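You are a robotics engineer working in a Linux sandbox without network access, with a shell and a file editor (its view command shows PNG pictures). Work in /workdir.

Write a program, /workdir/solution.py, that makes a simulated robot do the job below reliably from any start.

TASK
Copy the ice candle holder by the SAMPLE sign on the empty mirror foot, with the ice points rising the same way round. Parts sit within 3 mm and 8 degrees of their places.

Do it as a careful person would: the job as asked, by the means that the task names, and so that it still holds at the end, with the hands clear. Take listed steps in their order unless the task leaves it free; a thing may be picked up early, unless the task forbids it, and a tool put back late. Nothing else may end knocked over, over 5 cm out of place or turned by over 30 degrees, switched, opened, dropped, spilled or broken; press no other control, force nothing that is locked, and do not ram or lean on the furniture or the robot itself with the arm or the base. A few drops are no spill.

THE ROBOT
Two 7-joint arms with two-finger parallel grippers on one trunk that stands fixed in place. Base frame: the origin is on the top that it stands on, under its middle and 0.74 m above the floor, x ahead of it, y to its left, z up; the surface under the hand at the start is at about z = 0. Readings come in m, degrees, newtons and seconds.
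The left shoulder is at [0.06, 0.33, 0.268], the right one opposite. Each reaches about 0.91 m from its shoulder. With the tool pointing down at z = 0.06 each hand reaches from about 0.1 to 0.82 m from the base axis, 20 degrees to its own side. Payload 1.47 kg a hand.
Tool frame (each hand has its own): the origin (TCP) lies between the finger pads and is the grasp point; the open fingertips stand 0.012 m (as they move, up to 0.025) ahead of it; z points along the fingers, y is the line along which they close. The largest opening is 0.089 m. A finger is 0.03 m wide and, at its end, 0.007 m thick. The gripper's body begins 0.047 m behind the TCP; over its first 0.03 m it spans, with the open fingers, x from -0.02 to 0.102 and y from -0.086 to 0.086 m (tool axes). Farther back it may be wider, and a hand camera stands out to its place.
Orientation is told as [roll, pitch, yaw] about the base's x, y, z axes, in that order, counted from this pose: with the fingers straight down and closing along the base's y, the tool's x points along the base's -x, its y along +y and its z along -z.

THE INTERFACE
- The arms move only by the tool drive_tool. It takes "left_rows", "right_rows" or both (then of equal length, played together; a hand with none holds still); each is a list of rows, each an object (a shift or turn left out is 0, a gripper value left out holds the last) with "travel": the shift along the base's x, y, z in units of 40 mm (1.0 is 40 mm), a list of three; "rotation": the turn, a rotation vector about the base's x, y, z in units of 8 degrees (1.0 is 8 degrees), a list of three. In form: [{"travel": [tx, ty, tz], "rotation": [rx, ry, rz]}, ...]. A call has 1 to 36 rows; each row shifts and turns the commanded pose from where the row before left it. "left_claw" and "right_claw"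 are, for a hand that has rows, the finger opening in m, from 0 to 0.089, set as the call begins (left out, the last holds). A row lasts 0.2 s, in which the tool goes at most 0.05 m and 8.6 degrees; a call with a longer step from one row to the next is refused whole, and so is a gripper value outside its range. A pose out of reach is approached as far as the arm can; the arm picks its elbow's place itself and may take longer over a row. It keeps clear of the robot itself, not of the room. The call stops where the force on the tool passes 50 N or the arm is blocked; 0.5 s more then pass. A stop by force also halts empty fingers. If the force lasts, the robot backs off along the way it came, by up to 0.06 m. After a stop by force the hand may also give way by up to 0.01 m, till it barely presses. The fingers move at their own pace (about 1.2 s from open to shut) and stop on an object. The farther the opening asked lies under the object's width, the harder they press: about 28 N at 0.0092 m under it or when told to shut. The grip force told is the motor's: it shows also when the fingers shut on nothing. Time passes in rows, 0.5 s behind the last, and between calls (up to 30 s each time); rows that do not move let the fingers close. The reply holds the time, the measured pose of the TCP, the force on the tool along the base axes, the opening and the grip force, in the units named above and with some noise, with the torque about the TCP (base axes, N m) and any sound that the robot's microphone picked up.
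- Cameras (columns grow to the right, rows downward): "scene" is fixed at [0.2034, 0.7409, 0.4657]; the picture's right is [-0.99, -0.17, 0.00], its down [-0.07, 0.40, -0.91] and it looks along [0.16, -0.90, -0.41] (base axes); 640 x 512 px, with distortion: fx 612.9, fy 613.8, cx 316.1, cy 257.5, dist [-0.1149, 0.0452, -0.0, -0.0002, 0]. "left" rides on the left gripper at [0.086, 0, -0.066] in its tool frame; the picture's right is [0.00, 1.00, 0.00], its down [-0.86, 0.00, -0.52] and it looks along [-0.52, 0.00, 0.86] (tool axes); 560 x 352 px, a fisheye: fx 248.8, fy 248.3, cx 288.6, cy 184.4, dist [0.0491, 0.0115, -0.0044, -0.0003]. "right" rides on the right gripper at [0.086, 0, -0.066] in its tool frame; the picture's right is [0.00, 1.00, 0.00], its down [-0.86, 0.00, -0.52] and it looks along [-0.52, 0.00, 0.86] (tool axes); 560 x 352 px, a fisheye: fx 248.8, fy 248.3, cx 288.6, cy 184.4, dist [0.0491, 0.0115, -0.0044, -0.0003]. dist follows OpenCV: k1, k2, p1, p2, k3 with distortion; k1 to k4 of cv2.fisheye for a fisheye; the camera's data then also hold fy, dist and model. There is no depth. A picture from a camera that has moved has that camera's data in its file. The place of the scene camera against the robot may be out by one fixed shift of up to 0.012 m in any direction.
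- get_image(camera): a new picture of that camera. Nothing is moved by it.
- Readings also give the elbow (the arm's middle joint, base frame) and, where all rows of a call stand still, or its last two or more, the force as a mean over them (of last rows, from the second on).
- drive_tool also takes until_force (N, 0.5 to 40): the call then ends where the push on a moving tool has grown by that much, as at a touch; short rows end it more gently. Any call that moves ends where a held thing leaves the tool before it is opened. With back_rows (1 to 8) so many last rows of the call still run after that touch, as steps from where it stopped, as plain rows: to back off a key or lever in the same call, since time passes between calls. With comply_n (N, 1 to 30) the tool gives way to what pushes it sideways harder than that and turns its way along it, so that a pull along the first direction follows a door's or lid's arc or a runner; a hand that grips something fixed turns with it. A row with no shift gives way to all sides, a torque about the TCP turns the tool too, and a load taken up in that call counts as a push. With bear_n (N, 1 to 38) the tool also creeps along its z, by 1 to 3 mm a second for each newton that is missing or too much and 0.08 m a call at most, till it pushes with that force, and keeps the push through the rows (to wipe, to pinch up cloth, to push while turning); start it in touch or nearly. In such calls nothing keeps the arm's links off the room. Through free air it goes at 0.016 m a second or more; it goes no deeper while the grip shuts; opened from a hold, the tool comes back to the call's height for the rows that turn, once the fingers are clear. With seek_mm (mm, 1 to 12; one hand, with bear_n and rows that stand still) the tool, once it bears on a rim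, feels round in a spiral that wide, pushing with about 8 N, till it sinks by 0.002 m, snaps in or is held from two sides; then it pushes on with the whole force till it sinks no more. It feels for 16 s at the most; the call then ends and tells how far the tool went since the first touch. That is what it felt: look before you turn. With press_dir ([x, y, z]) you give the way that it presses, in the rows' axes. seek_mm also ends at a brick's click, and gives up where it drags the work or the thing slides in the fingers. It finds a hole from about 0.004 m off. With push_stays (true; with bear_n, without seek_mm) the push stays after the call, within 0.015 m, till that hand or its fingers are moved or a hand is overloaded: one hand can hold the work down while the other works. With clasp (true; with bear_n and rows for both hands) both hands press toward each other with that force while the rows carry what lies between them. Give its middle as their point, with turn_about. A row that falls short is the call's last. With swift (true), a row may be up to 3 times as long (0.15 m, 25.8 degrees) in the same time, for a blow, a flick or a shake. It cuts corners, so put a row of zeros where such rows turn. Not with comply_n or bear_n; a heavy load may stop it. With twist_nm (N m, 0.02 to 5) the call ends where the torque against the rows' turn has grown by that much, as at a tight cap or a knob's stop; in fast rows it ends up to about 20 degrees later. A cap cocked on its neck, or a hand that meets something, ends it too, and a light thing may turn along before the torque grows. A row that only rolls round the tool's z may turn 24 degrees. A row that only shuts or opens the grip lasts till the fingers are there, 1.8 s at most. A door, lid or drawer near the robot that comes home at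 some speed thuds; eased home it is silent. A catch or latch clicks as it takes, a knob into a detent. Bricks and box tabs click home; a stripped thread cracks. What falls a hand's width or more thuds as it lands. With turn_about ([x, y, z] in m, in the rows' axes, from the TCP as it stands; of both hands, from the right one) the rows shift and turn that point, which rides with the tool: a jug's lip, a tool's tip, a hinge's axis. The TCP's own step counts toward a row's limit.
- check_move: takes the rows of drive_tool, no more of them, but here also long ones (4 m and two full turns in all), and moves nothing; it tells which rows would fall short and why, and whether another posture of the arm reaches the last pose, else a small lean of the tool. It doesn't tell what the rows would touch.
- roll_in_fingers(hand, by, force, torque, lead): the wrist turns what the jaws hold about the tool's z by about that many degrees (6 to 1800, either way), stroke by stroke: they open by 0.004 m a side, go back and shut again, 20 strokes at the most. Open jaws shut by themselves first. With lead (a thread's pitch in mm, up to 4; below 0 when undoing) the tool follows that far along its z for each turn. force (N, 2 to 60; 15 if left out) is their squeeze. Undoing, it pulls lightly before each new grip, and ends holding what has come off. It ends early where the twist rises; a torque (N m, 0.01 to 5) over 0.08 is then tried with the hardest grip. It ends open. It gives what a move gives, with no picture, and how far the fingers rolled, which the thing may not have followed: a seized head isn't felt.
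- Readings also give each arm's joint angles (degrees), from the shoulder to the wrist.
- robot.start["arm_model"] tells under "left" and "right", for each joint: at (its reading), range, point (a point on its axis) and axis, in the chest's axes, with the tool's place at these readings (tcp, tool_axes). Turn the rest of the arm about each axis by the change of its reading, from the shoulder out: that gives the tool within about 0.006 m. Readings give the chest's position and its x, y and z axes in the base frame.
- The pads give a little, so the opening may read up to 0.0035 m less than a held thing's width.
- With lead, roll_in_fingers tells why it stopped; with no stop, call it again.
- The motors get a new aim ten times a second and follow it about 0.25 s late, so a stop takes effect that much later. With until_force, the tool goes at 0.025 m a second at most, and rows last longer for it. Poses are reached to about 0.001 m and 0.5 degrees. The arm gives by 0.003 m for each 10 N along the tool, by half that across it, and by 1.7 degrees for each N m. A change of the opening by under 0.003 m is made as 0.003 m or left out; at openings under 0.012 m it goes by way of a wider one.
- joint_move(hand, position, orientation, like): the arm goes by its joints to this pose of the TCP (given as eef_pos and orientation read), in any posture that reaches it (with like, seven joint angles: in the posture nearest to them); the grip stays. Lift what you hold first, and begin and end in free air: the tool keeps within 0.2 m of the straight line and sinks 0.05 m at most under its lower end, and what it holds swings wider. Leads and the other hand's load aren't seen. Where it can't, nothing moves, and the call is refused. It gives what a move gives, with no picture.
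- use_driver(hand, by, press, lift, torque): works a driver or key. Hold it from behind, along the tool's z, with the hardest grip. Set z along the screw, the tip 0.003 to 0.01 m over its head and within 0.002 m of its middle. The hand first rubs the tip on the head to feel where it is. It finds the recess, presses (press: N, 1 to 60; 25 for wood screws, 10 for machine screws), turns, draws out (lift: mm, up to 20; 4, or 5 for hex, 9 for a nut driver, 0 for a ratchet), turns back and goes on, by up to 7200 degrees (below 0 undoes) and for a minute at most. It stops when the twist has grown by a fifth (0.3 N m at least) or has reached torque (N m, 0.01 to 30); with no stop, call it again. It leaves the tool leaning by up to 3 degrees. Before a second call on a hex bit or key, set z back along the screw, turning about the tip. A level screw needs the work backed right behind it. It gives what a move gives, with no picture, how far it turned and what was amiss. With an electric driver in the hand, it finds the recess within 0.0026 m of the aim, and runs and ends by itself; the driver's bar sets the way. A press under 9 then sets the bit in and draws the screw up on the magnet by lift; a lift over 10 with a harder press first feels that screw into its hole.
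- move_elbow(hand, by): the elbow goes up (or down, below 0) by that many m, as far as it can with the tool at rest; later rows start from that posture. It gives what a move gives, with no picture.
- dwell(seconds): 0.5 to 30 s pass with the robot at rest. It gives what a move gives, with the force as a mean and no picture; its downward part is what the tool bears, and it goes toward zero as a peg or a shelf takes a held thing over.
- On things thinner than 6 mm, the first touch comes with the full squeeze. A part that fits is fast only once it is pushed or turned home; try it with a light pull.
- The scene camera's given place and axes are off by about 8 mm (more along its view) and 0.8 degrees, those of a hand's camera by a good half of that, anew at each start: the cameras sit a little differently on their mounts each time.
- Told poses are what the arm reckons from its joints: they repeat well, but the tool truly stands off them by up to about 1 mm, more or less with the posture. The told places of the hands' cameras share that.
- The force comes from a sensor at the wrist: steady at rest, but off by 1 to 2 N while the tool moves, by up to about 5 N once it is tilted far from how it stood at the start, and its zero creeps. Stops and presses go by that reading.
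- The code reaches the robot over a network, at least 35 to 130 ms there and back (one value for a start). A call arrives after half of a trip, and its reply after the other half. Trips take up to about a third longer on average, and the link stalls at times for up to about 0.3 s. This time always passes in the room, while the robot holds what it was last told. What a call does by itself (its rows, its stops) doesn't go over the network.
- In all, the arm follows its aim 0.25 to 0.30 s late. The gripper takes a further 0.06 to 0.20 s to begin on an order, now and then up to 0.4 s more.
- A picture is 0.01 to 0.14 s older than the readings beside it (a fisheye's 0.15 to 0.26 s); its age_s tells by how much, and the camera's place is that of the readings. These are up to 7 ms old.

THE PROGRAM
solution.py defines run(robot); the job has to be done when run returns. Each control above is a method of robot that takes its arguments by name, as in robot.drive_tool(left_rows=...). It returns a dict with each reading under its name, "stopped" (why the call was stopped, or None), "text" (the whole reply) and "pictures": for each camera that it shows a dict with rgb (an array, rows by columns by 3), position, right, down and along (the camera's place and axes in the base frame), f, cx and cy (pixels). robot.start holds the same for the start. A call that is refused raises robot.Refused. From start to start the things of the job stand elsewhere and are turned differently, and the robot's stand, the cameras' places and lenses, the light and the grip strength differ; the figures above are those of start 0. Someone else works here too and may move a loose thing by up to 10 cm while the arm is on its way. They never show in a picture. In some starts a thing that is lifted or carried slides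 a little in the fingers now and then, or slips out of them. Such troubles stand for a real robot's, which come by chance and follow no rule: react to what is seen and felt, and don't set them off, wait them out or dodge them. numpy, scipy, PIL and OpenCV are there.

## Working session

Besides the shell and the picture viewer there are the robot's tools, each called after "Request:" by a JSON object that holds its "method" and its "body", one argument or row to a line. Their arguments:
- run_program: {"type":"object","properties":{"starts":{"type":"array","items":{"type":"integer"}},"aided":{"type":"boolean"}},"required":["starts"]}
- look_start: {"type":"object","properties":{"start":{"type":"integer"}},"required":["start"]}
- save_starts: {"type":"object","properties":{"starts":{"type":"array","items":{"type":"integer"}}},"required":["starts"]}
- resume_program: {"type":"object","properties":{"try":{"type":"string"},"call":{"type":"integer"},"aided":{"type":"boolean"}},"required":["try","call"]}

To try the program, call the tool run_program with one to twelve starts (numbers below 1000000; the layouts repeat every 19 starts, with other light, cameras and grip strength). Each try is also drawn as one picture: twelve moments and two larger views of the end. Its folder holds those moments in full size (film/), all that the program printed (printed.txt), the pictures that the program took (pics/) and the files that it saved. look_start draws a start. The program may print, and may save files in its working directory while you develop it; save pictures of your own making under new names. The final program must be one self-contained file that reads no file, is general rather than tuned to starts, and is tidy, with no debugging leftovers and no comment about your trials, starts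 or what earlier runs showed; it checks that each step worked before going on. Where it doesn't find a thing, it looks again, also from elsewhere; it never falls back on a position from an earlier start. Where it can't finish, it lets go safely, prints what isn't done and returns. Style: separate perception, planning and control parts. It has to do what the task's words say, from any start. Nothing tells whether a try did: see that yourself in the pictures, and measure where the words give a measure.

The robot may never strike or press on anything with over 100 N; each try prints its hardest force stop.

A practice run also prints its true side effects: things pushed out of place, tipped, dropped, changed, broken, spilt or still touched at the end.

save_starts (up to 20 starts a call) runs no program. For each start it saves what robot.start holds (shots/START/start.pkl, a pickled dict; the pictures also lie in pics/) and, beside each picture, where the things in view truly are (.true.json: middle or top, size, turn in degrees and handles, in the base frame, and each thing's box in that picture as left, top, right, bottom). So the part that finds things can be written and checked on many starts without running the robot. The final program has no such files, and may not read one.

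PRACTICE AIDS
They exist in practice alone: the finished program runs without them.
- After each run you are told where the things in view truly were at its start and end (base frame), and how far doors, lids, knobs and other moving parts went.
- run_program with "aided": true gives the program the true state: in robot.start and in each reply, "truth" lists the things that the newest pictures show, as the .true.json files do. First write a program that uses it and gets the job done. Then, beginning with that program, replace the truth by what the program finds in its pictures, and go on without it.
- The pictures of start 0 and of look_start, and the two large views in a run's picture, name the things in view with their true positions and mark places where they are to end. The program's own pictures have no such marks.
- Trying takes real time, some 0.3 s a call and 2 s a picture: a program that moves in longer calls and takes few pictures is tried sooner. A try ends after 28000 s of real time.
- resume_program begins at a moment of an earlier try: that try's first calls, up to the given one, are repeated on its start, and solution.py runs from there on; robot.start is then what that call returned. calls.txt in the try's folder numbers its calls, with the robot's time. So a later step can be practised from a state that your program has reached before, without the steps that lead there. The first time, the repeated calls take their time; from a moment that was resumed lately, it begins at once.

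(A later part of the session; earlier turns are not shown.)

```bash
cd /workdir; cat src/20_perception.py | head -520
```

```text
# ======================================================================================
# Perception
# ======================================================================================

def ramp(value, low, high):
    return np.clip((value - low) / (high - low), 0, 1).astype(np.float32)


def sample(image, pixels):
    """Read an image between its pixels; zero outside."""
    flat = np.asarray(pixels, np.float32).reshape(-1, 2)
    padded = np.pad(flat, ((0, 256 - len(flat) % 256), (0, 0))).reshape(-1, 256, 2)
    values = cv2.remap(image, padded, None, cv2.INTER_LINEAR).reshape(-1, *image.shape[2:])
    return values[:len(flat)].reshape(pixels.shape[:-1] + image.shape[2:])


class Camera:
    """What is learnt of a hand camera: the error of its mount and its colour cast."""

    def __init__(self):
        self.correction = np.zeros(6)
        self.board_tint, self.wood_tint = np.array([-0.32, -0.035]), np.array([0.43, 0.06])
        self.mounts = []

    def steady_tool(self, told, tool):
        """The tool's pose from the camera's, which is told more finely."""
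        self.mounts.append(inverse(told) @ tool)
        mounts = np.array(self.mounts)
        return told @ pose_of(np.median(mounts[:, :3, 3], axis=0),
                              Rotation.from_matrix(mounts[:, :3, :3]).mean().as_matrix())

    def learn_tints(self, views):
        tints = np.vstack([view.tint[view.valid > 0][::7] for view in views])
        for _ in range(3):
            self.board_tint, self.wood_tint = (
                np.median(tints[np.abs(tints - tint).max(1) < 0.2], axis=0)
                for tint in (self.board_tint, self.wood_tint))
        for view in views:
            view.classify()


class View:
    """One picture of a hand camera, with its geometry and its colour classes."""

    def __init__(self, picture, camera, tool, opening):
        axes = Rotation.from_matrix(np.column_stack([picture[k] for k in ("right", "down", "along")]))
        self.told = pose_of(picture["position"], axes.as_matrix())
        self.camera, self.tool, self.opening = camera, camera.steady_tool(self.told, tool), opening
        self.focus = np.array([picture["f"], picture.get("fy", picture["f"])])
        self.middle = np.array([picture["cx"], picture["cy"]])
        self.bend = np.r_[np.asarray(picture["dist"], float)[3::-1], 1]
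        self.rgb = cv2.GaussianBlur(np.asarray(picture["rgb"], np.float32), (0, 0), 0.6)
        red, green, blue = np.moveaxis(np.log(self.rgb + 4), -1, 0)
        self.tint = np.dstack([red - blue, green - (red + blue) / 2])
        self.classify()

    def pose(self, correction=None):
        correction = self.camera.correction if correction is None else correction
        return self.told @ pose_of(correction[:3], turn(correction[3:]))

    @property
    def eye(self):
        return to_world(self.told, self.camera.correction[:3])

    def project(self, points, correction=None):
        local = to_local(self.pose(correction), points)
        off_axis = np.hypot(local[..., 0], local[..., 1]) + 1e-12
        angle = np.minimum(np.arctan2(off_axis, local[..., 2]), 1.6)
        scale = angle * np.polyval(self.bend, angle * angle) / off_axis
        return local[..., :2] * scale[..., None] * self.focus + self.middle

    def classify(self):
        """Soft masks by colour. Glass, mirror and white lie between the board's and the wood's tint."""
        board, wood = self.camera.board_tint, self.camera.wood_tint
        tint = self.tint - (board + wood) / 2
        warmth = tint[..., 0] / ((wood[0] - board[0]) / 2)
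        green = cv2.GaussianBlur(tint[..., 1] - warmth * (wood[1] - board[1]) / 2, (0, 0), 0.7)
        teal, purple = ramp(green, 0.04, 0.16), ramp(-green, 0.06, 0.16)
        plain = 1 - np.maximum(teal, purple)
        grey = ramp(-np.abs(warmth), -0.85, -0.5)
        solid = cv2.morphologyEx(np.maximum(grey, 1 - plain), cv2.MORPH_OPEN, np.ones((5, 5)))
        self.masks = {"solid": solid, "clear": solid * plain, "teal": teal, "purple": purple,
                      "wood": ramp(warmth, 0.0, 0.5) * plain, "board": ramp(-warmth, 0.3, 0.7) * plain}
        self.valid = self._valid()

    def _valid(self):
        """The pixels inside the lens's circle that the hand does not hide."""
        light = cv2.GaussianBlur(self.rgb.max(2), (0, 0), 1.5)
        labels, _ = ndimage.label(light < 14)
        corners = labels[[0, 0, -1, -1], [0, -1, 0, -1]]
        valid = np.uint8(~np.isin(labels, corners[corners > 0]))
        for box in hand_boxes(self.opening)[:FINGER_BOXES + 1]:
            points = np.array(list(product(*np.linspace(*box, 3).T)))
            cv2.fillConvexPoly(valid, cv2.convexHull(np.int32(self.project(to_world(self.tool, points)))), 0)
        return cv2.erode(valid, np.ones((7, 7)), borderValue=0).astype(np.float32)

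    def sees(self, points):
        return sample(self.valid, self.project(points)) > 0.99

    def profiles(self, middle, half, offsets):
        """Colours across pieces of edges, averaged along each: places, normals, colours, in sight."""
        place = self.project(middle)
        along = self.project(middle + half) - place
        normal = unit(along[:, ::-1] * [1, -1])
        across = place[:, None] + offsets[:, None] * normal[:, None]
        pixels = across[:, :, None] + np.linspace(-0.7, 0.7, 5)[:, None] * along[:, None, None]
        in_sight = sample(self.valid, across).min(1) > 0.99
        return place, normal, sample(self.rgb, pixels).mean(2), in_sight


def vote(views, points, names):
    """For each mask, the share of the views in which the points fall on it; and how many see them."""
    sums = np.zeros((len(names) + 1,) + points.shape[:-1], np.float32)
    for view in views:
        pixels = view.project(points).astype(np.float32)
        for total, mask in zip(sums, [view.masks[name] for name in names] + [1]):
            total += sample(mask * view.valid, pixels)
    return dict(zip(names, sums / np.maximum(sums[-1], 1))), sums[-1]


def best_peaks(response, offsets, reach):
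    """In each row the offset and the height of the best peak; near ones are preferred."""
    left, middle, right = response[:, :-2], response[:, 1:-1], response[:, 2:]
    merit = middle * ((middle > left) & (middle >= right)) * np.exp(-(offsets[1:-1] / reach) ** 2)
    at = np.arange(len(merit)), merit.argmax(1)
    bend = np.minimum(left[at] - 2 * middle[at] + right[at], -1e-9)
    between = np.clip((left[at] - right[at]) / (2 * bend), -1, 1) * (offsets[1] - offsets[0])
    return offsets[1:-1][at[1]] + between, middle[at] * (merit[at] > 0)


# ---- the board, and the cameras' mounts from its edges --------------------------------

CELL = 0.004
GRID = np.stack(np.meshgrid(np.arange(0.02, 0.70, CELL), np.arange(-0.58, 0.56, CELL),
                            np.arange(0.002, 0.13, CELL), indexing="ij"), -1)


def layer(height):
    return round((height - GRID[0, 0, 0, 2]) / CELL)


def find_board(views):
    share, seen = vote(views, GRID[:, :, layer(BOARD_TOP)], ["board"])
    labels, count = ndimage.label(ndimage.binary_opening((share["board"] > 0.5) & (seen > 1.5)))
    if not count:
        raise Trouble("the blue board is not in sight")
    cells = GRID[:, :, 0, :2][labels == np.bincount(labels[labels > 0]).argmax()]
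    centre, size, angle = cv2.minAreaRect(np.float32(cells))
    return Block(upright([*centre, 0], angle * DEG), (*size, BOARD_TOP))


def calibrate(views, board):
    """Fit the cameras' mounts and the board so that its edges agree in all views."""
    cameras = list(dict.fromkeys(view.camera for view in views))
    shares = [np.linspace(0.03, 0.97, int(board.size[i % 2] / 0.013))[:, None] for i in range(4)]

    def board_from(values):
        return Block(upright([*values[:2], 0], values[2]), (*values[3:5], BOARD_TOP))

    def outline(values):
        corners = board_from(values).top_corners
        sides = list(zip(corners, np.roll(corners, -1, 0) - corners, shares))
        return (np.vstack([start + way * share for start, way, share in sides]),
                np.vstack([unit(way) * 0.005 + 0 * share for _, way, share in sides]))

    def correction(values, view):
        return values[5:].reshape(-1, 6)[cameras.index(view.camera)]

    def sight(view, values, reach):
        offsets = np.arange(-reach - 3, reach + 3.1, 0.5)
        place, normal, colours, good = view.profiles(*outline(values), offsets)
        warmth = (colours[..., 0] - colours[..., 2]) / (colours.mean((1, 2))[:, None] + 10)
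        shift, height = best_peaks(warmth[:, 4:-8] - warmth[:, 8:-4], offsets[6:-6], 2 * reach)
        found = place + shift[:, None] * normal
        good &= (height > 0.08) & (sample(view.masks["board"], found + 4 * normal) > 0.8)
        good &= sample(view.masks["wood"], found - 4 * normal) > 0.8
        return good, found[good], normal[good]

    def errors(values, sights):
        middle = outline(values)[0]
        misses = [((view.project(middle[good], correction(values, view)) - found) * normal).sum(1)
                  for view, (good, found, normal) in zip(views, sights)]
        return np.concatenate(misses + [values[5:] / 0.03])

    values = np.r_[board.pose[:2, 3], yaw_of(board.pose), board.size[:2],
                   np.ravel([camera.correction for camera in cameras])]
    for reach in (14, 7, 3, 2):
        sights = [sight(view, values, reach) for view in views]
        values = least_squares(errors, values, args=(sights,), loss="cauchy", f_scale=reach / 5, x_scale=1e-3).x
        for view in views:
            view.camera.correction = correction(values, view)
    misses = errors(values, sights)
    if len(misses) < 20 * len(views) or np.median(np.abs(misses)) > 0.6:
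        raise Trouble("the pictures of the board do not agree")
    for view in views:
        view.classify()
    return board_from(values)


# ---- fitting a model to the pictures ---------------------------------------------------

def hidden(points, eye, bodies):
    """Which points have one of the bodies (shape, pose) between them and the eye."""
    rays = points[:, None] + np.arange(0.003, 0.16, 0.004)[:, None] * unit(eye - points)[:, None]
    covered = np.zeros(len(points), bool)
    for shape, pose, margin in bodies:
        covered |= (shape.depth(to_local(pose, rays)) > -margin).any(1)
    return covered


def sight_edges(view, shape, pose, reach, screens):
    """Look across a model's edges for their images: model points, places, normals, weights."""
    edges = shape.edges
    facing = np.einsum("nfk,nk->nf", edges.normals, unit(to_local(pose, view.eye) - edges.middle))
    outline = (facing.min(1) <= 0) & (facing.max(1) > 0)
    shown = outline | ((facing.min(1) > 0.2) & (edges.kind != SMOOTH))
    bodies = [(shape, pose, -0.001)] + [(thing.shape, thing.pose, 0.0015) for thing in screens]
    shown[shown] = ~hidden(to_world(pose, edges.middle[shown]), view.eye, bodies)
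    middle, half = to_world(pose, edges.middle[shown]), edges.half[shown] @ pose[:3, :3].T
    distance = np.linalg.norm(to_world(pose, shape.centre) - view.eye)
    wide = int(np.clip(round(2 * 0.0022 * view.focus[0] / distance), 4, 9))
    offsets = np.arange(-2 * reach - wide - 1, 2 * reach + wide + 2) / 2
    place, normal, colours, good = view.profiles(middle, half, offsets)
    colours = colours / (colours.mean((1, 2), keepdims=True) + 10)
    red, green, blue = np.moveaxis(colours, -1, 0)
    light = colours.mean(2)
    channels = np.dstack([light, 1.5 * (red - blue), 1.5 * (green - (red + blue) / 2)])

    def moved(values, by):
        return values[:, wide + by:values.shape[1] - wide + by]

    step = np.linalg.norm(moved(channels, 2) - moved(channels, -2), axis=2)
    broad = ndimage.gaussian_filter1d(light, wide / 4, axis=1)
    rise, fall = moved(broad, 0) - moved(broad, -wide), moved(broad, 0) - moved(broad, wide)
    ridge = np.sqrt(np.maximum(rise, 0) * np.maximum(fall, 0))
    is_ridge = edges.kind[shown] == RIDGE
    shift, height = best_peaks(np.where(is_ridge[:, None], ridge, step), offsets[wide:-wide], reach)
    weight = ramp(height, 0.03, 0.15) * np.where(outline[shown] | is_ridge, 1, 0.5)
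    return edges.middle[shown][good], (place + shift[:, None] * normal)[good], normal[good], weight[good]


@dataclass
class Fit:
    pose: np.ndarray
    agreement: float
    spread: np.ndarray


def fit_edges(shape, pose, views, leeway, frame=None, screens=(), reaches=(4, 3, 2, 2)):
    """Move a model until its edges lie on those in the pictures.

    leeway tells how far the pose may be off along and about the axes of the frame.
    """
    frame = pose_of(pose[:3, 3]) if frame is None else frame
    stiffness = np.diag(1 / (np.asarray(leeway) + 1e-6) ** 2)
    change, probes = np.zeros(6), np.vstack([np.zeros(6), 1e-5 * np.eye(6)])
    for reach in reaches:
        poses = nudged(pose, change + probes, frame)
        rows, weights = [], []
        for view in views:
            points, found, normal, weight = sight_edges(view, shape, poses[0], reach, screens)
            placed = np.stack([to_world(each, points) for each in poses])
            rows.append(((view.project(placed) - found) * normal).sum(2).T)
            weights.append(weight)
        rows, weights = np.vstack(rows), np.concatenate(weights)
        miss, slope, step = rows[:, 0], (rows[:, 1:] - rows[:, :1]) / 1e-5, np.zeros(6)
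        for _ in range(8):
            trust = weights / (1 + ((miss + slope @ step) / (0.3 * reach)) ** 2)
            firmness = slope.T @ (trust[:, None] * slope) + stiffness
            step = -np.linalg.solve(firmness, slope.T @ (trust * miss) + stiffness @ change)
        change += step
    agreement = np.sum(weights * (np.abs(miss + slope @ step) < 0.8)) / max(len(weights), 20)
    return Fit(nudged(pose, change, frame), agreement, np.sqrt(np.diag(np.linalg.inv(firmness))))


def outline_scores(thing, poses, views):
    """For each pose, how well the outline parts the thing's colour from the rest (up to 1).

    The ends of a point tell its length and count double; its glassy base fades into the ground.
    """
    edges, total, count = thing.shape.edges, np.zeros(len(poses)), np.zeros(len(poses))
    outward = edges.normals.sum(1)
    lever = np.einsum("nfk,nk->nf", edges.normals, edges.middle)
    for view in views:
        eyes = np.einsum("pkj,pk->pj", poses[:, :3, :3], view.eye - poses[:, :3, 3])
        facing = np.einsum("nfk,pk->pnf", edges.normals, eyes, optimize=True) > lever
        which, edge = np.nonzero(facing[..., 0] != facing[..., 1])
        middle, half, out = (np.einsum("njk,nk->nj", poses[which, :3, :3], vectors[edge])
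                             for vectors in (edges.middle, edges.half, outward))
        middle += poses[which, :3, 3]
        ray = middle - view.eye
        across = np.cross(unit(ray), half)
        weight = np.linalg.norm(across, axis=1)
        gap = 2.0 * np.linalg.norm(ray, axis=1) / view.focus[0] * np.sign((across * out).sum(1))
        across = unit(across) * gap[:, None]
        pixels = view.project(np.stack([middle - across, middle + across]))
        weight *= sample(view.valid, pixels).min(0)
        if thing.is_point:
            weight *= np.where(poses[which, 2, 2] > 0.7, ramp(edges.middle[edge, 2], 0.006, 0.022), 1)
            weight *= np.where(np.abs(edges.normals[edge, :, 2]).max(1) > 0.1, 2, 1)
        inside, outside = sample(view.masks["solid" if thing.colour == "purple" else thing.colour], pixels)
        total += np.bincount(which, weight * (inside - outside), len(poses))
        count += np.bincount(which, weight, len(poses))
    return total / np.maximum(count, 0.03)


def climb(thing, pose, views, leeway, frame=None, rounds=7):
    """Search round a pose for the one whose outline fits best: that pose and its score."""
    frame = pose_of(to_world(pose, thing.shape.centre), pose[:3, :3]) if frame is None else frame
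    random = np.random.default_rng(0)
    mean, spread = np.zeros(6), np.asarray(leeway, float)
    best = mean
    for _ in range(rounds):
        changes = np.vstack([best, mean, mean + spread * random.normal(size=(46, 6))])
        scores = outline_scores(thing, nudged(pose, changes, frame), views)
        elite = changes[np.argsort(-scores)[:8]]
        best, mean, spread = elite[0], elite.mean(0), 0.35 * spread + 0.6 * elite.std(0)
    return nudged(pose, best, frame), scores.max()


def nearest_views(views, point, count):
    seeing = [view for view in views if view.sees(point[None])[0]]
    return sorted(seeing, key=lambda view: np.linalg.norm(view.eye - point))[:count]


def fit_foot(foot, pose, views, screens=(), any_yaw=False):
    """Fit a foot to its bright rims, trying all turns of it if asked to."""
    leeway = (0.004, 0.004, 0.001, 0, 0, 0.1)
    if any_yaw:
        starts = [pose @ upright((0, 0, 0), yaw) for yaw in np.arange(-25, 35, 10) * DEG]
        fits = [fit_edges(foot.shape, start, views, leeway, None, screens, (6, 4, 3)) for start in starts]
        pose = max(fits, key=lambda fit: fit.agreement).pose
    return fit_edges(foot.shape, pose, views, leeway, None, screens)


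# ---- finding things in the whole scene -------------------------------------------------

class Hull:
    """The room above the table, carved by several views: where do all of them show a colour?"""

    def __init__(self, views):
        self.views = views
        self.share, self.seen = vote(views, GRID, ["solid", "clear", "teal", "purple", "wood"])
        for share in self.share.values():
            share *= self.seen > 1.9

    def read(self, name, points):
        index = np.rint((points - GRID[0, 0, 0]) / CELL).astype(int)
        return self.share[name][tuple(np.moveaxis(np.clip(index, 0, np.array(GRID.shape[:3]) - 1), -1, 0))]


def match_block(evidence, size):
    """The place where a box of this size covers most of the evidence and leaves least round it."""
    reach = np.arange(-26, 27) * CELL
    cells = np.stack(np.meshgrid(reach, reach, indexing="ij"), -1)
    best = (-np.inf, None)
    for yaw in np.arange(0, 180, 2) * DEG:
        outside = (np.abs(cells @ turn(yaw * Z)[:2, :2]) - np.array(size[:2]) / 2).max(-1)
        inner = ramp(-outside, -CELL / 2, CELL / 2)
        kernel = (2 * inner - ramp(-outside, -0.010, -0.006)) / inner.sum()
        score = cv2.resize(cv2.filter2D(evidence, -1, kernel), None, fx=4, fy=4, interpolation=cv2.INTER_CUBIC)
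        if score.max() > best[0]:
            at = (np.array(np.unravel_index(score.argmax(), score.shape)) - 1.5) / 4
            best = (score.max(), Block(upright([*(GRID[0, 0, 0, :2] + at * CELL), BOARD_TOP], yaw), size))
    return best[1] if best[0] > 0.35 else None


def find_discs(hull, free):
    """The middles of the two mirror feet; the one that carries more comes last."""
    reach = np.arange(-22, 23) * CELL
    radius = np.hypot(*np.meshgrid(reach, reach))
    inner, outer = radius < FOOT_RADIUS, (radius > FOOT_RADIUS + CELL) & (radius < FOOT_RADIUS + 4 * CELL)
    score = cv2.filter2D(hull.share["solid"][:, :, layer(BOARD_TOP + MIRROR_TOP)] * free, -1,
                         inner / inner.sum() - outer / outer.sum())
    discs = []
    for _ in range(2):
        if score.max() < 0.5:
            raise Trouble("the two mirror feet are not both in sight")
        centre = np.r_[GRID[:, :, 0, :2][np.unravel_index(score.argmax(), score.shape)], BOARD_TOP]
        distance = flat_distance(GRID[:, :, 0], centre)
        discs.append((np.sum(hull.share["teal"][distance < FOOT_RADIUS] > 0.6), centre))
        score[distance < 1.8 * FOOT_RADIUS] = 0
    return [centre for _, centre in sorted(discs, key=lambda disc: disc[0])]


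def read_sample(hull, centre, points):
    """How the sample is built: the bearing of its shortest point and the way round (+1 or -1)."""
    bearings = np.arange(0, 360, 2) * DEG
    views, best = nearest_views(hull.views, centre + 0.06 * Z, 8), {}
    for way in (1, -1):
        scores = sum(outline_scores(point, np.array([upright(centre, bearing) @ socket_pose(way * rank)
                                                     for bearing in bearings]), views)
                     for rank, point in enumerate(points))
        best[way] = (scores.max(), bearings[scores.argmax()])
    way = max(best, key=best.get)
    if best[way][0] < 1.08 * best[-way][0]:
        raise Trouble("the order of the sample's points is not clear")
    return best[way][1], way


def resting_poses(thing):
    """The ways in which a thing can rest on level ground, with its middle over the origin."""
    shape = thing.shape
    lean = np.pi / 2 - np.arctan2(shape.radius - shape.radii[0], shape.heights[shape.radii.argmax()] + 1e-9)
    turns = [np.eye(3)] + [turn(yaw * Z) @ turn(lean * Y) for yaw in np.arange(0, 360, 15) * DEG]
    if not thing.is_point:
        turns.append(turn(np.pi * Y))
    poses = []
    for rotation in turns:
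        middle = rotation @ shape.centre
        poses.append(pose_of([-middle[0], -middle[1], -(shape.surface @ rotation[2]).min()], rotation))
    return poses


def guess_poses(hull, thing, places, count=4):
    """The resting poses over the given places at which a thing fills the carved room best."""
    shape, random = thing.shape, np.random.default_rng(0)
    reach = shape.radius + 0.012
    cloud = random.uniform([-reach, -reach, -0.012], [reach, reach, shape.length + 0.012], (4000, 3))
    depth = shape.depth(cloud)
    inner, shell = cloud[depth > 0.001][:80], cloud[(depth < -0.004) & (depth > -0.011)][:120]
    guesses = []
    for pose in resting_poses(thing):
        around = to_world(pose, shell)
        inside, around = places[:, None] + to_world(pose, inner), places[:, None] + around[around[:, 2] > 0.002]
        if thing.colour == "purple":
            score = hull.read("solid", inside).mean(1) - hull.read("solid", around).mean(1)
            score *= ramp(hull.read("purple", inside).mean(1), 0.03, 0.15)
        else:
            score = (hull.read(thing.colour, inside) ** 2).mean(1) - (hull.read(thing.colour, around) ** 2).mean(1)
        guesses += [(score[i], shifted(pose, places[i])) for i in np.argsort(-score)[:40] if score[i] > 0.15]
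    chosen = []
    for _, pose in sorted(guesses, key=lambda guess: -guess[0]):
        if all(np.linalg.norm(to_world(pose, shape.centre) - to_world(other, shape.centre)) > 0.02
               or pose[:3, 2] @ other[:3, 2] < 0.3 for other in chosen):
            chosen.append(pose)
            if len(chosen) == count:
                break
    return chosen


STANDING = np.array([0.003, 0.003, 0.0003, 0, 0, 0.3])
ANY_WAY = np.array([0.002, 0.002, 0.003, 0.08, 0.08, 0.1])
LEAST_OUTLINE = 0.3


def stands(pose):
    return tilt_of(pose) < 4 * DEG


def settle_guess(thing, pose, views):
    """Refine a rough pose by the outline; a standing thing stays upright unless a lean fits better."""
    views = nearest_views(views, to_world(pose, thing.shape.centre), 7)
    if not stands(pose):
        return climb(thing, pose, views, ANY_WAY)
    pose, score = climb(thing, pose, views, STANDING)
    leaning, leaning_score = climb(thing, pose, views, ANY_WAY * [1, 1, 1, 2, 2, 1])
    if leaning_score > score + 0.12 and tilt_of(leaning) > 8 * DEG:
        return leaning, leaning_score
    return pose, score


class Scene:
    """All that is known of the things on the table."""

    def __init__(self, columns):
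        self.columns = columns
        self.points = [Thing(f"{round(1000 * length)} mm {colour} ice point", point_shape(length), colour,
                             seat_depth=SOCKET_TOP - MIRROR_TOP)
                       for length, colour in zip(POINT_LENGTHS, POINT_COLOURS)]
        cup_seat = pose_of((TUBE_TOP - PEG_LENGTH) * Z)
        self.cup = Thing("candle cup", cup_shape(), "clear", seat=cup_seat, seat_depth=PEG_LENGTH)
        self.light = Thing("tea light", light_shape(), "purple", seat=shifted(cup_seat, CUP_FLOOR * Z),
                           seat_depth=CUP_HEIGHT - CUP_FLOOR)
        self.parts = [*self.points, self.cup, self.light]
        self.foot = Thing("mirror foot", foot_shape(), "clear")
        self.board = self.sample = self.sign = self.stand = None
        self.racks, self.sample_parts = [], []
        self.clutter = np.zeros((0, 3))

    def off_robot(self, points):
        return np.all([flat_distance(points, column) > COLUMN_RADIUS + 0.008 for column in self.columns], axis=0)

    def ground(self, points):
        """The height of the table or the board under the points."""
        return BOARD_TOP * self.board.covers(points)

    def find_fixtures(self, hull):
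        """Find the feet, the racks, the stand and the sign, and read the sample."""
        cells = GRID[:, :, 0]
        centre, sample = find_discs(hull, self.off_robot(cells))
        fit = fit_foot(self.foot, upright(centre), nearest_views(hull.views, centre, 8), any_yaw=True)
        if fit.agreement < 0.15:
            raise Trouble("the sockets of the empty foot are not to be made out")
        self.foot.pose = fit.pose
        bearing, way = read_sample(hull, sample, self.points)
        self.sample = upright(sample, bearing)
        first = round(wrap(bearing - yaw_of(self.foot.pose)) / SIXTH)
        self.foot.pose = self.foot.pose @ upright((0, 0, 0), first * SIXTH)
        for rank, point in enumerate(self.points):
            point.seat = socket_pose(way * rank)
        self.sample_parts = [Thing("sample", part.shape, part.colour, self.sample @ part.seat)
                             for part in self.parts] + [Thing("sample", self.foot.shape, "clear", self.sample)]

        free = self.board.covers(cells, -0.008) & (flat_distance(cells, centre) > FOOT_RADIUS + CELL)
        free &= flat_distance(cells, sample) > FOOT_RADIUS + CELL
        blocks = []
        for size in (RACK_SIZE, RACK_SIZE, STAND_SIZE):
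            wood = hull.share["wood"][:, :, layer(BOARD_TOP + size[2])]
            blocks.append(match_block(ramp(wood, 0.5, 0.9) * free, size))
            if blocks[-1]:
                free &= ~blocks[-1].covers(cells, CELL)
        self.racks, self.stand = [rack for rack in blocks[:2] if rack], blocks[2]
        white = ramp(hull.share["clear"][:, :, layer(BOARD_TOP + 0.002)], 0.6, 0.95)
        self.sign = match_block(white * (free & (flat_distance(cells, sample) < 0.2)), SIGN_SIZE)

    def resting_places(self, hull, thing, known):
        """Spots on the ground, on a rack or on the foot over which something unexplained shows."""
        cells = GRID[:, :, 0]
        name, least = ("purple", 0.2) if thing.colour == "purple" else (thing.colour, 0.6)
```

```bash
cd /workdir; sed -n 520,700p src/20_perception.py; cat src/30_planning.py
```

```text
        name, least = ("purple", 0.2) if thing.colour == "purple" else (thing.colour, 0.6)
        likely = (hull.share[name][:, :, :layer(0.06)] > least).sum(2) >= 2
        likely &= self.off_robot(cells) & (flat_distance(cells, self.sample[:3, 3]) > FOOT_RADIUS)
        likely &= flat_distance(cells, self.foot.centre) > FOOT_RADIUS
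        if self.sign:
            likely &= ~self.sign.covers(cells, CELL)
        places = cells[likely]
        for other in known:
            places = places[cKDTree(other.surface[:, :2]).query(places[:, :2])[0] > CELL]
        places[:, 2] = self.ground(places)
        for rack in self.racks:
            places[rack.covers(places), 2] = BOARD_TOP + RACK_SIZE[2]
            for pocket in to_world(rack.pose, np.outer(RACK_POCKETS, X)):
                places[flat_distance(places, pocket) < 0.011, 2] = BOARD_TOP + RACK_FLOOR
        if self.stand:
            places[self.stand.covers(places), 2] = BOARD_TOP + STAND_SIZE[2]
            if thing is self.cup:
                places[flat_distance(places, self.stand.pose[:3, 3]) < 0.008, 2] -= PEG_LENGTH
        return places

    def find_parts(self, hull):
        """Find the parts that have no pose; large ones first, as a small one fits into their outline."""
        for part in (self.light, self.cup, *self.points[::-1]):
            if part.pose is not None:
                continue
            known = [other for other in self.parts if other.pose is not None]
            guesses = guess_poses(hull, part, self.resting_places(hull, part, known))
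            options = sorted((settle_guess(part, guess, hull.views) for guess in guesses), key=lambda o: -o[1])
            part.options = options
            for pose, score in options:
                if score > LEAST_OUTLINE and not self.is_another(part, pose, score, hull.views):
                    part.pose = pose
                    break

    def is_another(self, part, pose, score, views):
        """Whether a known part takes that place already, or a point of another length fits it better."""
        axis = to_world(pose, np.linspace(0, part.shape.length, 12)[:, None] * Z)
        for other in self.parts:
            if other.pose is not None:
                if other.shape.depth(to_local(other.pose, axis)).max() > 0.002:
                    return True
            elif other is not part and other.is_point and other.colour == part.colour:
                slide = 0 if stands(pose) else part.shape.centre - other.shape.centre
                if settle_guess(other, pose @ pose_of(slide * Z), views)[1] > score + 0.1:
                    return True
        return False

    def seat_pose(self, part):
        return self.foot.pose @ part.seat

    def move_foot(self, pose):
        self.foot.pose = pose
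        for part in self.parts:
            if part.seated:
                part.pose = self.seat_pose(part)

    def others(self, thing):
        return [part for part in self.parts + self.sample_parts if part is not thing and part.pose is not None]

    def obstacles(self, without=None):
        """Points on all surfaces above the ground, the named part aside."""
        clouds = [thing.surface for thing in self.others(without) + [self.foot]]
        clouds += [block.surface for block in (*self.racks, self.stand, self.sign) if block]
        corners = self.board.top_corners
        clouds += [np.linspace(a, b, 200) for a, b in zip(corners, np.roll(corners, 1, 0))]
        return np.vstack(clouds + [self.clutter])


def locate_closely(part, views, screens):
    """A resting part's pose from close views, or None if it is not where it was."""
    standing = stands(part.pose)
    pose, score = climb(part, part.pose, views, STANDING if standing else ANY_WAY / 2)
    frame = pose_of(to_world(pose, part.shape.centre), pose[:3, :3])
    leeway = (0.002, 0.002, 0.0004, 0, 0, 0.2) if standing else (0.002, 0.002, 0.002, 0.05, 0.05, 0.1)
    starts = [pose @ upright((0, 0, 0), yaw) for yaw in (np.arange(4) * 15 * DEG if part.is_point else [0])]
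    fit = max((fit_edges(part.shape, start, views, leeway, frame, screens) for start in starts),
              key=lambda fit: fit.agreement)
    note("close", part.name, score, fit.agreement, fit.spread[:3] * 1000)
    return fit.pose if score > 0.2 and fit.agreement > 0.3 else None


def locate_in_hand(part, held, view):
    """Fit a part between the pads, where it can only slide along them and pivot."""
    pose = view.tool @ held
    frame = view.tool @ pose_of((finger_reach(view.opening) - 0.008) * Z)
    return fit_edges(part.shape, pose, [view], (0.002, 0.001, 0.002, 0.005, 0.05, 0.005), frame)


# ======================================================================================
# Planning
# ======================================================================================

CLEAR_HEIGHT = 0.14
PAD_HALF = 0.015


def split_turn(tool):
    """A tool's orientation as a yaw and the lean (a rotation vector) that follows it."""
    lean = turn_between(-Z, tool[:3, 2])
    yaw = yaw_of(turn(-lean) @ tool[:3, :3] @ TOOL_DOWN)
    return yaw, turn(-yaw * Z) @ lean


def tool_pose(position, yaw, lean=(0, 0, 0)):
    return pose_of(position, turn(yaw * Z) @ turn(lean) @ TOOL_DOWN)


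class Reach:
    """Paths for one arm: round its own column, and the way round that its wrist can wind."""

    def __init__(self, shoulder, side):
        self.shoulder, self.side = np.array([*shoulder[:2], 0]), side

    def coordinates(self, tool, near=np.pi):
        """Bearing, radius, height, winding of the wrist (its range is 0 to 2 pi) and lean."""
        x, y, z = tool[:3, 3] - self.shoulder
        yaw, lean = split_turn(tool)
        bearing = np.arctan2(y, x)
        return np.r_[bearing, np.hypot(x, y), z, near + wrap(self.side * (yaw - bearing) - near), lean]

    def tool(self, coordinates):
        bearing, radius, height, winding = coordinates[:4]
        position = self.shoulder + [radius * np.cos(bearing), radius * np.sin(bearing), height]
        return tool_pose(position, bearing + self.side * winding, coordinates[4:])

    def path(self, start, wrist, waypoints, stride, sweep):
        """Poses through the waypoints, at most a stride and a sweep apart."""
        poses, here = [start], self.coordinates(start, wrist + np.pi)
        for waypoint in waypoints:
            there = self.coordinates(waypoint, here[3])
            if abs(there[3] - here[3]) > 25 * DEG:
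                there = self.coordinates(waypoint)
            probe = np.array([self.tool(each) for each in np.linspace(here, there, 9)])
            longest = np.linalg.norm(np.diff(probe[:, :3, 3], axis=0), axis=1).max()
            turns = Rotation.from_matrix(probe[:, :3, :3])
            count = int(8.1 * max(longest / stride, (turns[1:] * turns[:-1].inv()).magnitude().max() / sweep)) + 1
            poses += [self.tool(each) for each in np.linspace(here, there, count + 1)[1:]]
            here = there
        return poses

    def strain(self, tool):
        """A cost for poses near the ends of the arm's and the wrist's range."""
        winding = self.coordinates(tool)[3]
        radius = flat_distance(to_world(tool, -0.2 * Z), self.shoulder)
        return (2 * ramp(abs(winding - np.pi), 100 * DEG, 175 * DEG) ** 2
                + 3 * ramp(-radius, -0.24, -0.12) + 3 * ramp(radius, 0.56, 0.72))


def hand_corners(opening):
    return np.array([corner for box in hand_boxes(opening) for corner in product(*box.T)])


def box_distance(points, boxes):
    """The least signed distance from any of the points to any of the boxes."""
    least = np.inf
    for low, high in boxes:
        excess = np.maximum(low - points, points - high)
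        outside = np.sqrt((np.maximum(excess, 0) ** 2).sum(1))
        least = min(least, np.where(outside > 0, outside, excess.max(1)).min(initial=np.inf))
    return least


class Room:
    """The free space round the things, for moving one part."""

    AMPLE = 0.012

    def __init__(self, scene, part):
        self.scene = scene
        self.cloud = scene.obstacles(part)

    def clearance(self, tool, opening):
        """The gap between the hand and the things (AMPLE at most); below zero if it meets the ground."""
        boxes, corners = hand_boxes(opening), to_world(tool, hand_corners(opening))
        above = corners[:, 2] - self.scene.ground(corners)
        if above.min() < 0.001 or above[8 * FINGER_BOXES:].min() < 0.008:
            return -1.0
        if not self.scene.off_robot(corners[corners[:, 2] < 0.1]).all():
            return -1.0
        points = to_local(tool, self.cloud[self.cloud[:, 2] > corners[:, 2].min() - self.AMPLE])
        low, high = boxes.min((0, 1)) - self.AMPLE, boxes.max((0, 1)) + self.AMPLE
        points = points[np.all((points > low) & (points < high), axis=1)]
        fingers = box_distance(points[np.abs(points[:, 0]) < 0.03], boxes[:FINGER_BOXES])
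        body = box_distance(points[points[:, 2] < -0.03], boxes[FINGER_BOXES:])
        return min(fingers, body - 0.004, self.AMPLE)

    def free_spots(self, near, count=3):
        """Level places with room round them, to set a part down on."""
        spots = GRID[::3, ::3, 0].reshape(-1, 3).copy()
        spots = spots[(spots[:, 0] > 0.2) & (spots[:, 0] < 0.56) & (np.abs(spots[:, 1]) < 0.32)]
        board = self.scene.board
        spots = spots[board.covers(spots, -0.03) | ~board.covers(spots, 0.04)]
        spots[:, 2] = self.scene.ground(spots)
        room = cKDTree(self.cloud[self.cloud[:, 2] > BOARD_TOP + 0.001, :2]).query(spots[:, :2])[0]
        merit = np.minimum(room, 0.06) + 0.015 * board.covers(spots) - 0.04 * flat_distance(spots, near)
        merit[room < 0.03] = -np.inf
        chosen = []
        while len(chosen) < count and np.isfinite(merit.max()):
            chosen.append(spots[merit.argmax()])
            merit[flat_distance(spots, chosen[-1]) < 0.08] = -np.inf
        return chosen


def tightness(clearance):
    return 4 * (1 - clearance / Room.AMPLE) ** 3


def raised(tool, opening, load=None):
    """The pose straight above this one in which the hand and its load clear everything."""
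    points = hand_corners(opening) if load is None else np.vstack([hand_corners(opening), load])
    return shifted(tool, max(CLEAR_HEIGHT - to_world(tool, points)[:, 2].min(), 0) * Z)


@dataclass
class Grasp:
    """The tool's pose in the part's frame, the width held and the opening before and after."""
    pose: np.ndarray
    width: float
    opening: float
    cost: float

    @property
    def lowest(self):
        """How near the fingers come to the plane of the part's bottom."""
        return to_world(self.pose, hand_corners(self.width)[:16])[:, 2].min()


def held_length(shape, pose, width):
    """The length over which the pads touch a part."""
    heights = np.arange(*shape.grip_band, 0.0005)
    x, _, z = to_local(pose, heights[:, None] * Z).T
    return 0.0005 * np.sum((np.abs(x) < PAD_HALF) & (z < finger_reach(width)) & (z > finger_reach(width) - 0.04))


def grips_from_above(part):
    """Ways to take an upright part: across its flats, the hand leaning more or less along the pads."""
    shape = part.shape
    width = POINT_WIDTH if part.is_point else 2 * shape.radius
    if part.is_point:
        yaws, leans, depths = np.arange(6) * SIXTH, (0, 15, -15, 30, -30, 45, -45), (0.022, 0.017, 0.013)
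    else:
        yaws, leans = np.arange(24) * 15 * DEG, (0, 20, -20)
        depths = (0.013,) if shape.grip_band[0] > 0 else (0.008, 0.013)
    for yaw, lean, depth in product(yaws, np.array(leans) * DEG, depths):
        pose = tool_pose((shape.grip_band[1] - depth) * Z, yaw, lean * Y)
        slide = 0.6 * PAD_HALF * np.sin(lean)
        yield pose @ pose_of([-slide, 0, -finger_reach(width)]), width, abs(lean) * (2.5 if part.is_point else 8)


def grips_from_the_side(part, scene):
    """Ways to take a lying part: pads level, the hand leaning along it, fingertips near the ground."""
    shape, axis = part.shape, part.pose[:3, 2]
    level = np.cross(Z, axis) @ part.pose[:3, :3]
    roll = np.arctan2(level[1], level[0]) - np.pi / 2
    if part.is_point:
        roll -= wrap(roll - SIXTH / 2, SIXTH / 2)
    across_flats = part.is_point and abs(wrap(roll + np.pi / 2, SIXTH)) < DEG
    width = POINT_WIDTH if across_flats else 2 * shape.radius
    heights = np.arange(shape.grip_band[0] + 0.007, shape.grip_band[1], 0.005)
    for yaw, lean, height in product((roll, roll + np.pi), np.arange(-120, 121, 10) * DEG, heights):
        pose = tool_pose(height * Z, yaw, lean * Y)
        down = part.pose[:3, :3] @ pose[:3, 2]
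        if down[2] > -0.3:
            continue
        tool = part.pose @ pose @ pose_of(-finger_reach(width) * Z)
        tips = to_world(tool, hand_corners(width + 0.008)[:16])
        up = unit(np.cross(axis, tool[:3, 1]))
        tool = shifted(tool, up / up[2] * (0.0015 - (tips[:, 2] - scene.ground(tips)).min()))
        yield inverse(part.pose) @ tool, width, 0.0


def find_grasps(part, room):
    """All grasps with which the open hand fits round the part where it is."""
    if tilt_of(part.pose) < 40 * DEG:
        turned = upright((0, 0, 0), np.pi / 2 * part.is_point)
        grips = [(turned @ pose, width, cost) for pose, width, cost in grips_from_above(part)]
    else:
        grips = grips_from_the_side(part, room.scene)
    grasps = []
    for pose, width, cost in grips:
        length = held_length(part.shape, pose, width)
        if length < (0.009 if part.is_point else 0.006):
            continue
        if box_distance(to_local(pose, part.shape.surface), hand_boxes(width)[6:]) < 0.002:
            continue
        cost += 80 * max(0.02 - length, 0)
        choices = []
        for gap, penalty in ((0.018, 0), (0.010, 0.4), (0.005, 1.2)):
            clearance = room.clearance(part.pose @ pose, width + gap)
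            if clearance > 0.0005:
                choices.append(Grasp(pose, width, width + gap, cost + penalty + tightness(clearance)))
            if clearance > 0.008 or clearance < -0.007:
                break
        if choices:
            grasps.append(min(choices, key=lambda grasp: grasp.cost))
    return sorted(grasps, key=lambda grasp: grasp.cost)


RELEASE_GAP = 0.008


@dataclass
class Transfer:
    """One part taken with one grasp to its seat, or to a free spot for a better grasp."""
    part: Thing
    hand: str
    grasp: Grasp
    goal: np.ndarray
    final: bool
    cost: float

    def waypoints(self):
        """Above the part, at it, lifted, above the goal, at the goal."""
        pick, place = self.part.pose @ self.grasp.pose, self.goal @ self.grasp.pose
        load = to_local(self.grasp.pose, self.part.shape.surface)
        lifted, over = raised(pick, self.grasp.width, load), raised(place, self.grasp.width, load)
        return [raised(pick, self.grasp.opening), pick, lifted, over, place]


def seat_goals(scene, part, grasp):
    if grasp.lowest < part.seat_depth + (-0.0015 if part is scene.light else 0.002):
        return []
    count = 6 if part.is_point else 24
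    return [scene.seat_pose(part) @ upright((0, 0, 0), k * 2 * np.pi / count) for k in range(count)]


def standing_goals(spots, grasp):
    if grasp.lowest < 0.003:
        return []
    return [upright(spot, yaw) for spot in spots for yaw in np.arange(12) * 30 * DEG]


def lying_goals(spots, part):
    """Lying on a free spot with the same side up as now."""
    rest = resting_poses(part)[1:25:2]
    up = part.pose[2, :3]
    roll = np.pi - np.arctan2(up[1], up[0])
    roll -= wrap(roll, SIXTH) * part.is_point
    return [shifted(pose, spot) @ upright((0, 0, 0), roll) for spot in spots for pose in rest]


def plan_transfers(scene, part, purpose, reaches, hands):
    """Transfers that seat the part, stand it up or lay it elsewhere; the most promising first."""
    room = Room(scene, part)
    spots = room.free_spots(part.centre) if purpose != "seat" else []
    transfers, known, used = [], {}, 0
    for grasp in find_grasps(part, room):
        goals = {"seat": lambda: seat_goals(scene, part, grasp), "stand": lambda: standing_goals(spots, grasp),
                 "lay": lambda: lying_goals(spots, part)}[purpose]()
        pick = part.pose @ grasp.pose
        at_pick = {hand: (reaches[hand].strain(pick), reaches[hand].coordinates(pick)[3]) for hand in hands}
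        before = len(transfers)
        for goal in goals:
            place = goal @ grasp.pose
            key = np.round(place * 1000).astype(int).tobytes()
            if key not in known:
                known[key] = (room.clearance(place, grasp.width + RELEASE_GAP),
                              {hand: (reaches[hand].strain(place), reaches[hand].coordinates(place)[3])
                               for hand in hands})
            clearance, at_place = known[key]
            if clearance < (0.0015 if purpose == "seat" else 0.005):
                continue
            for hand, penalty in hands.items():
                cost = (grasp.cost + tightness(clearance) + penalty + at_pick[hand][0] + at_place[hand][0]
                        + 0.1 * abs(at_pick[hand][1] - at_place[hand][1])
                        + 2 * flat_distance(pick[:3, 3], place[:3, 3]))
                transfers.append(Transfer(part, hand, grasp, goal, purpose == "seat", cost))
        used += len(transfers) > before
        if used == 120:
            break
    return sorted(transfers, key=lambda transfer: transfer.cost)
```

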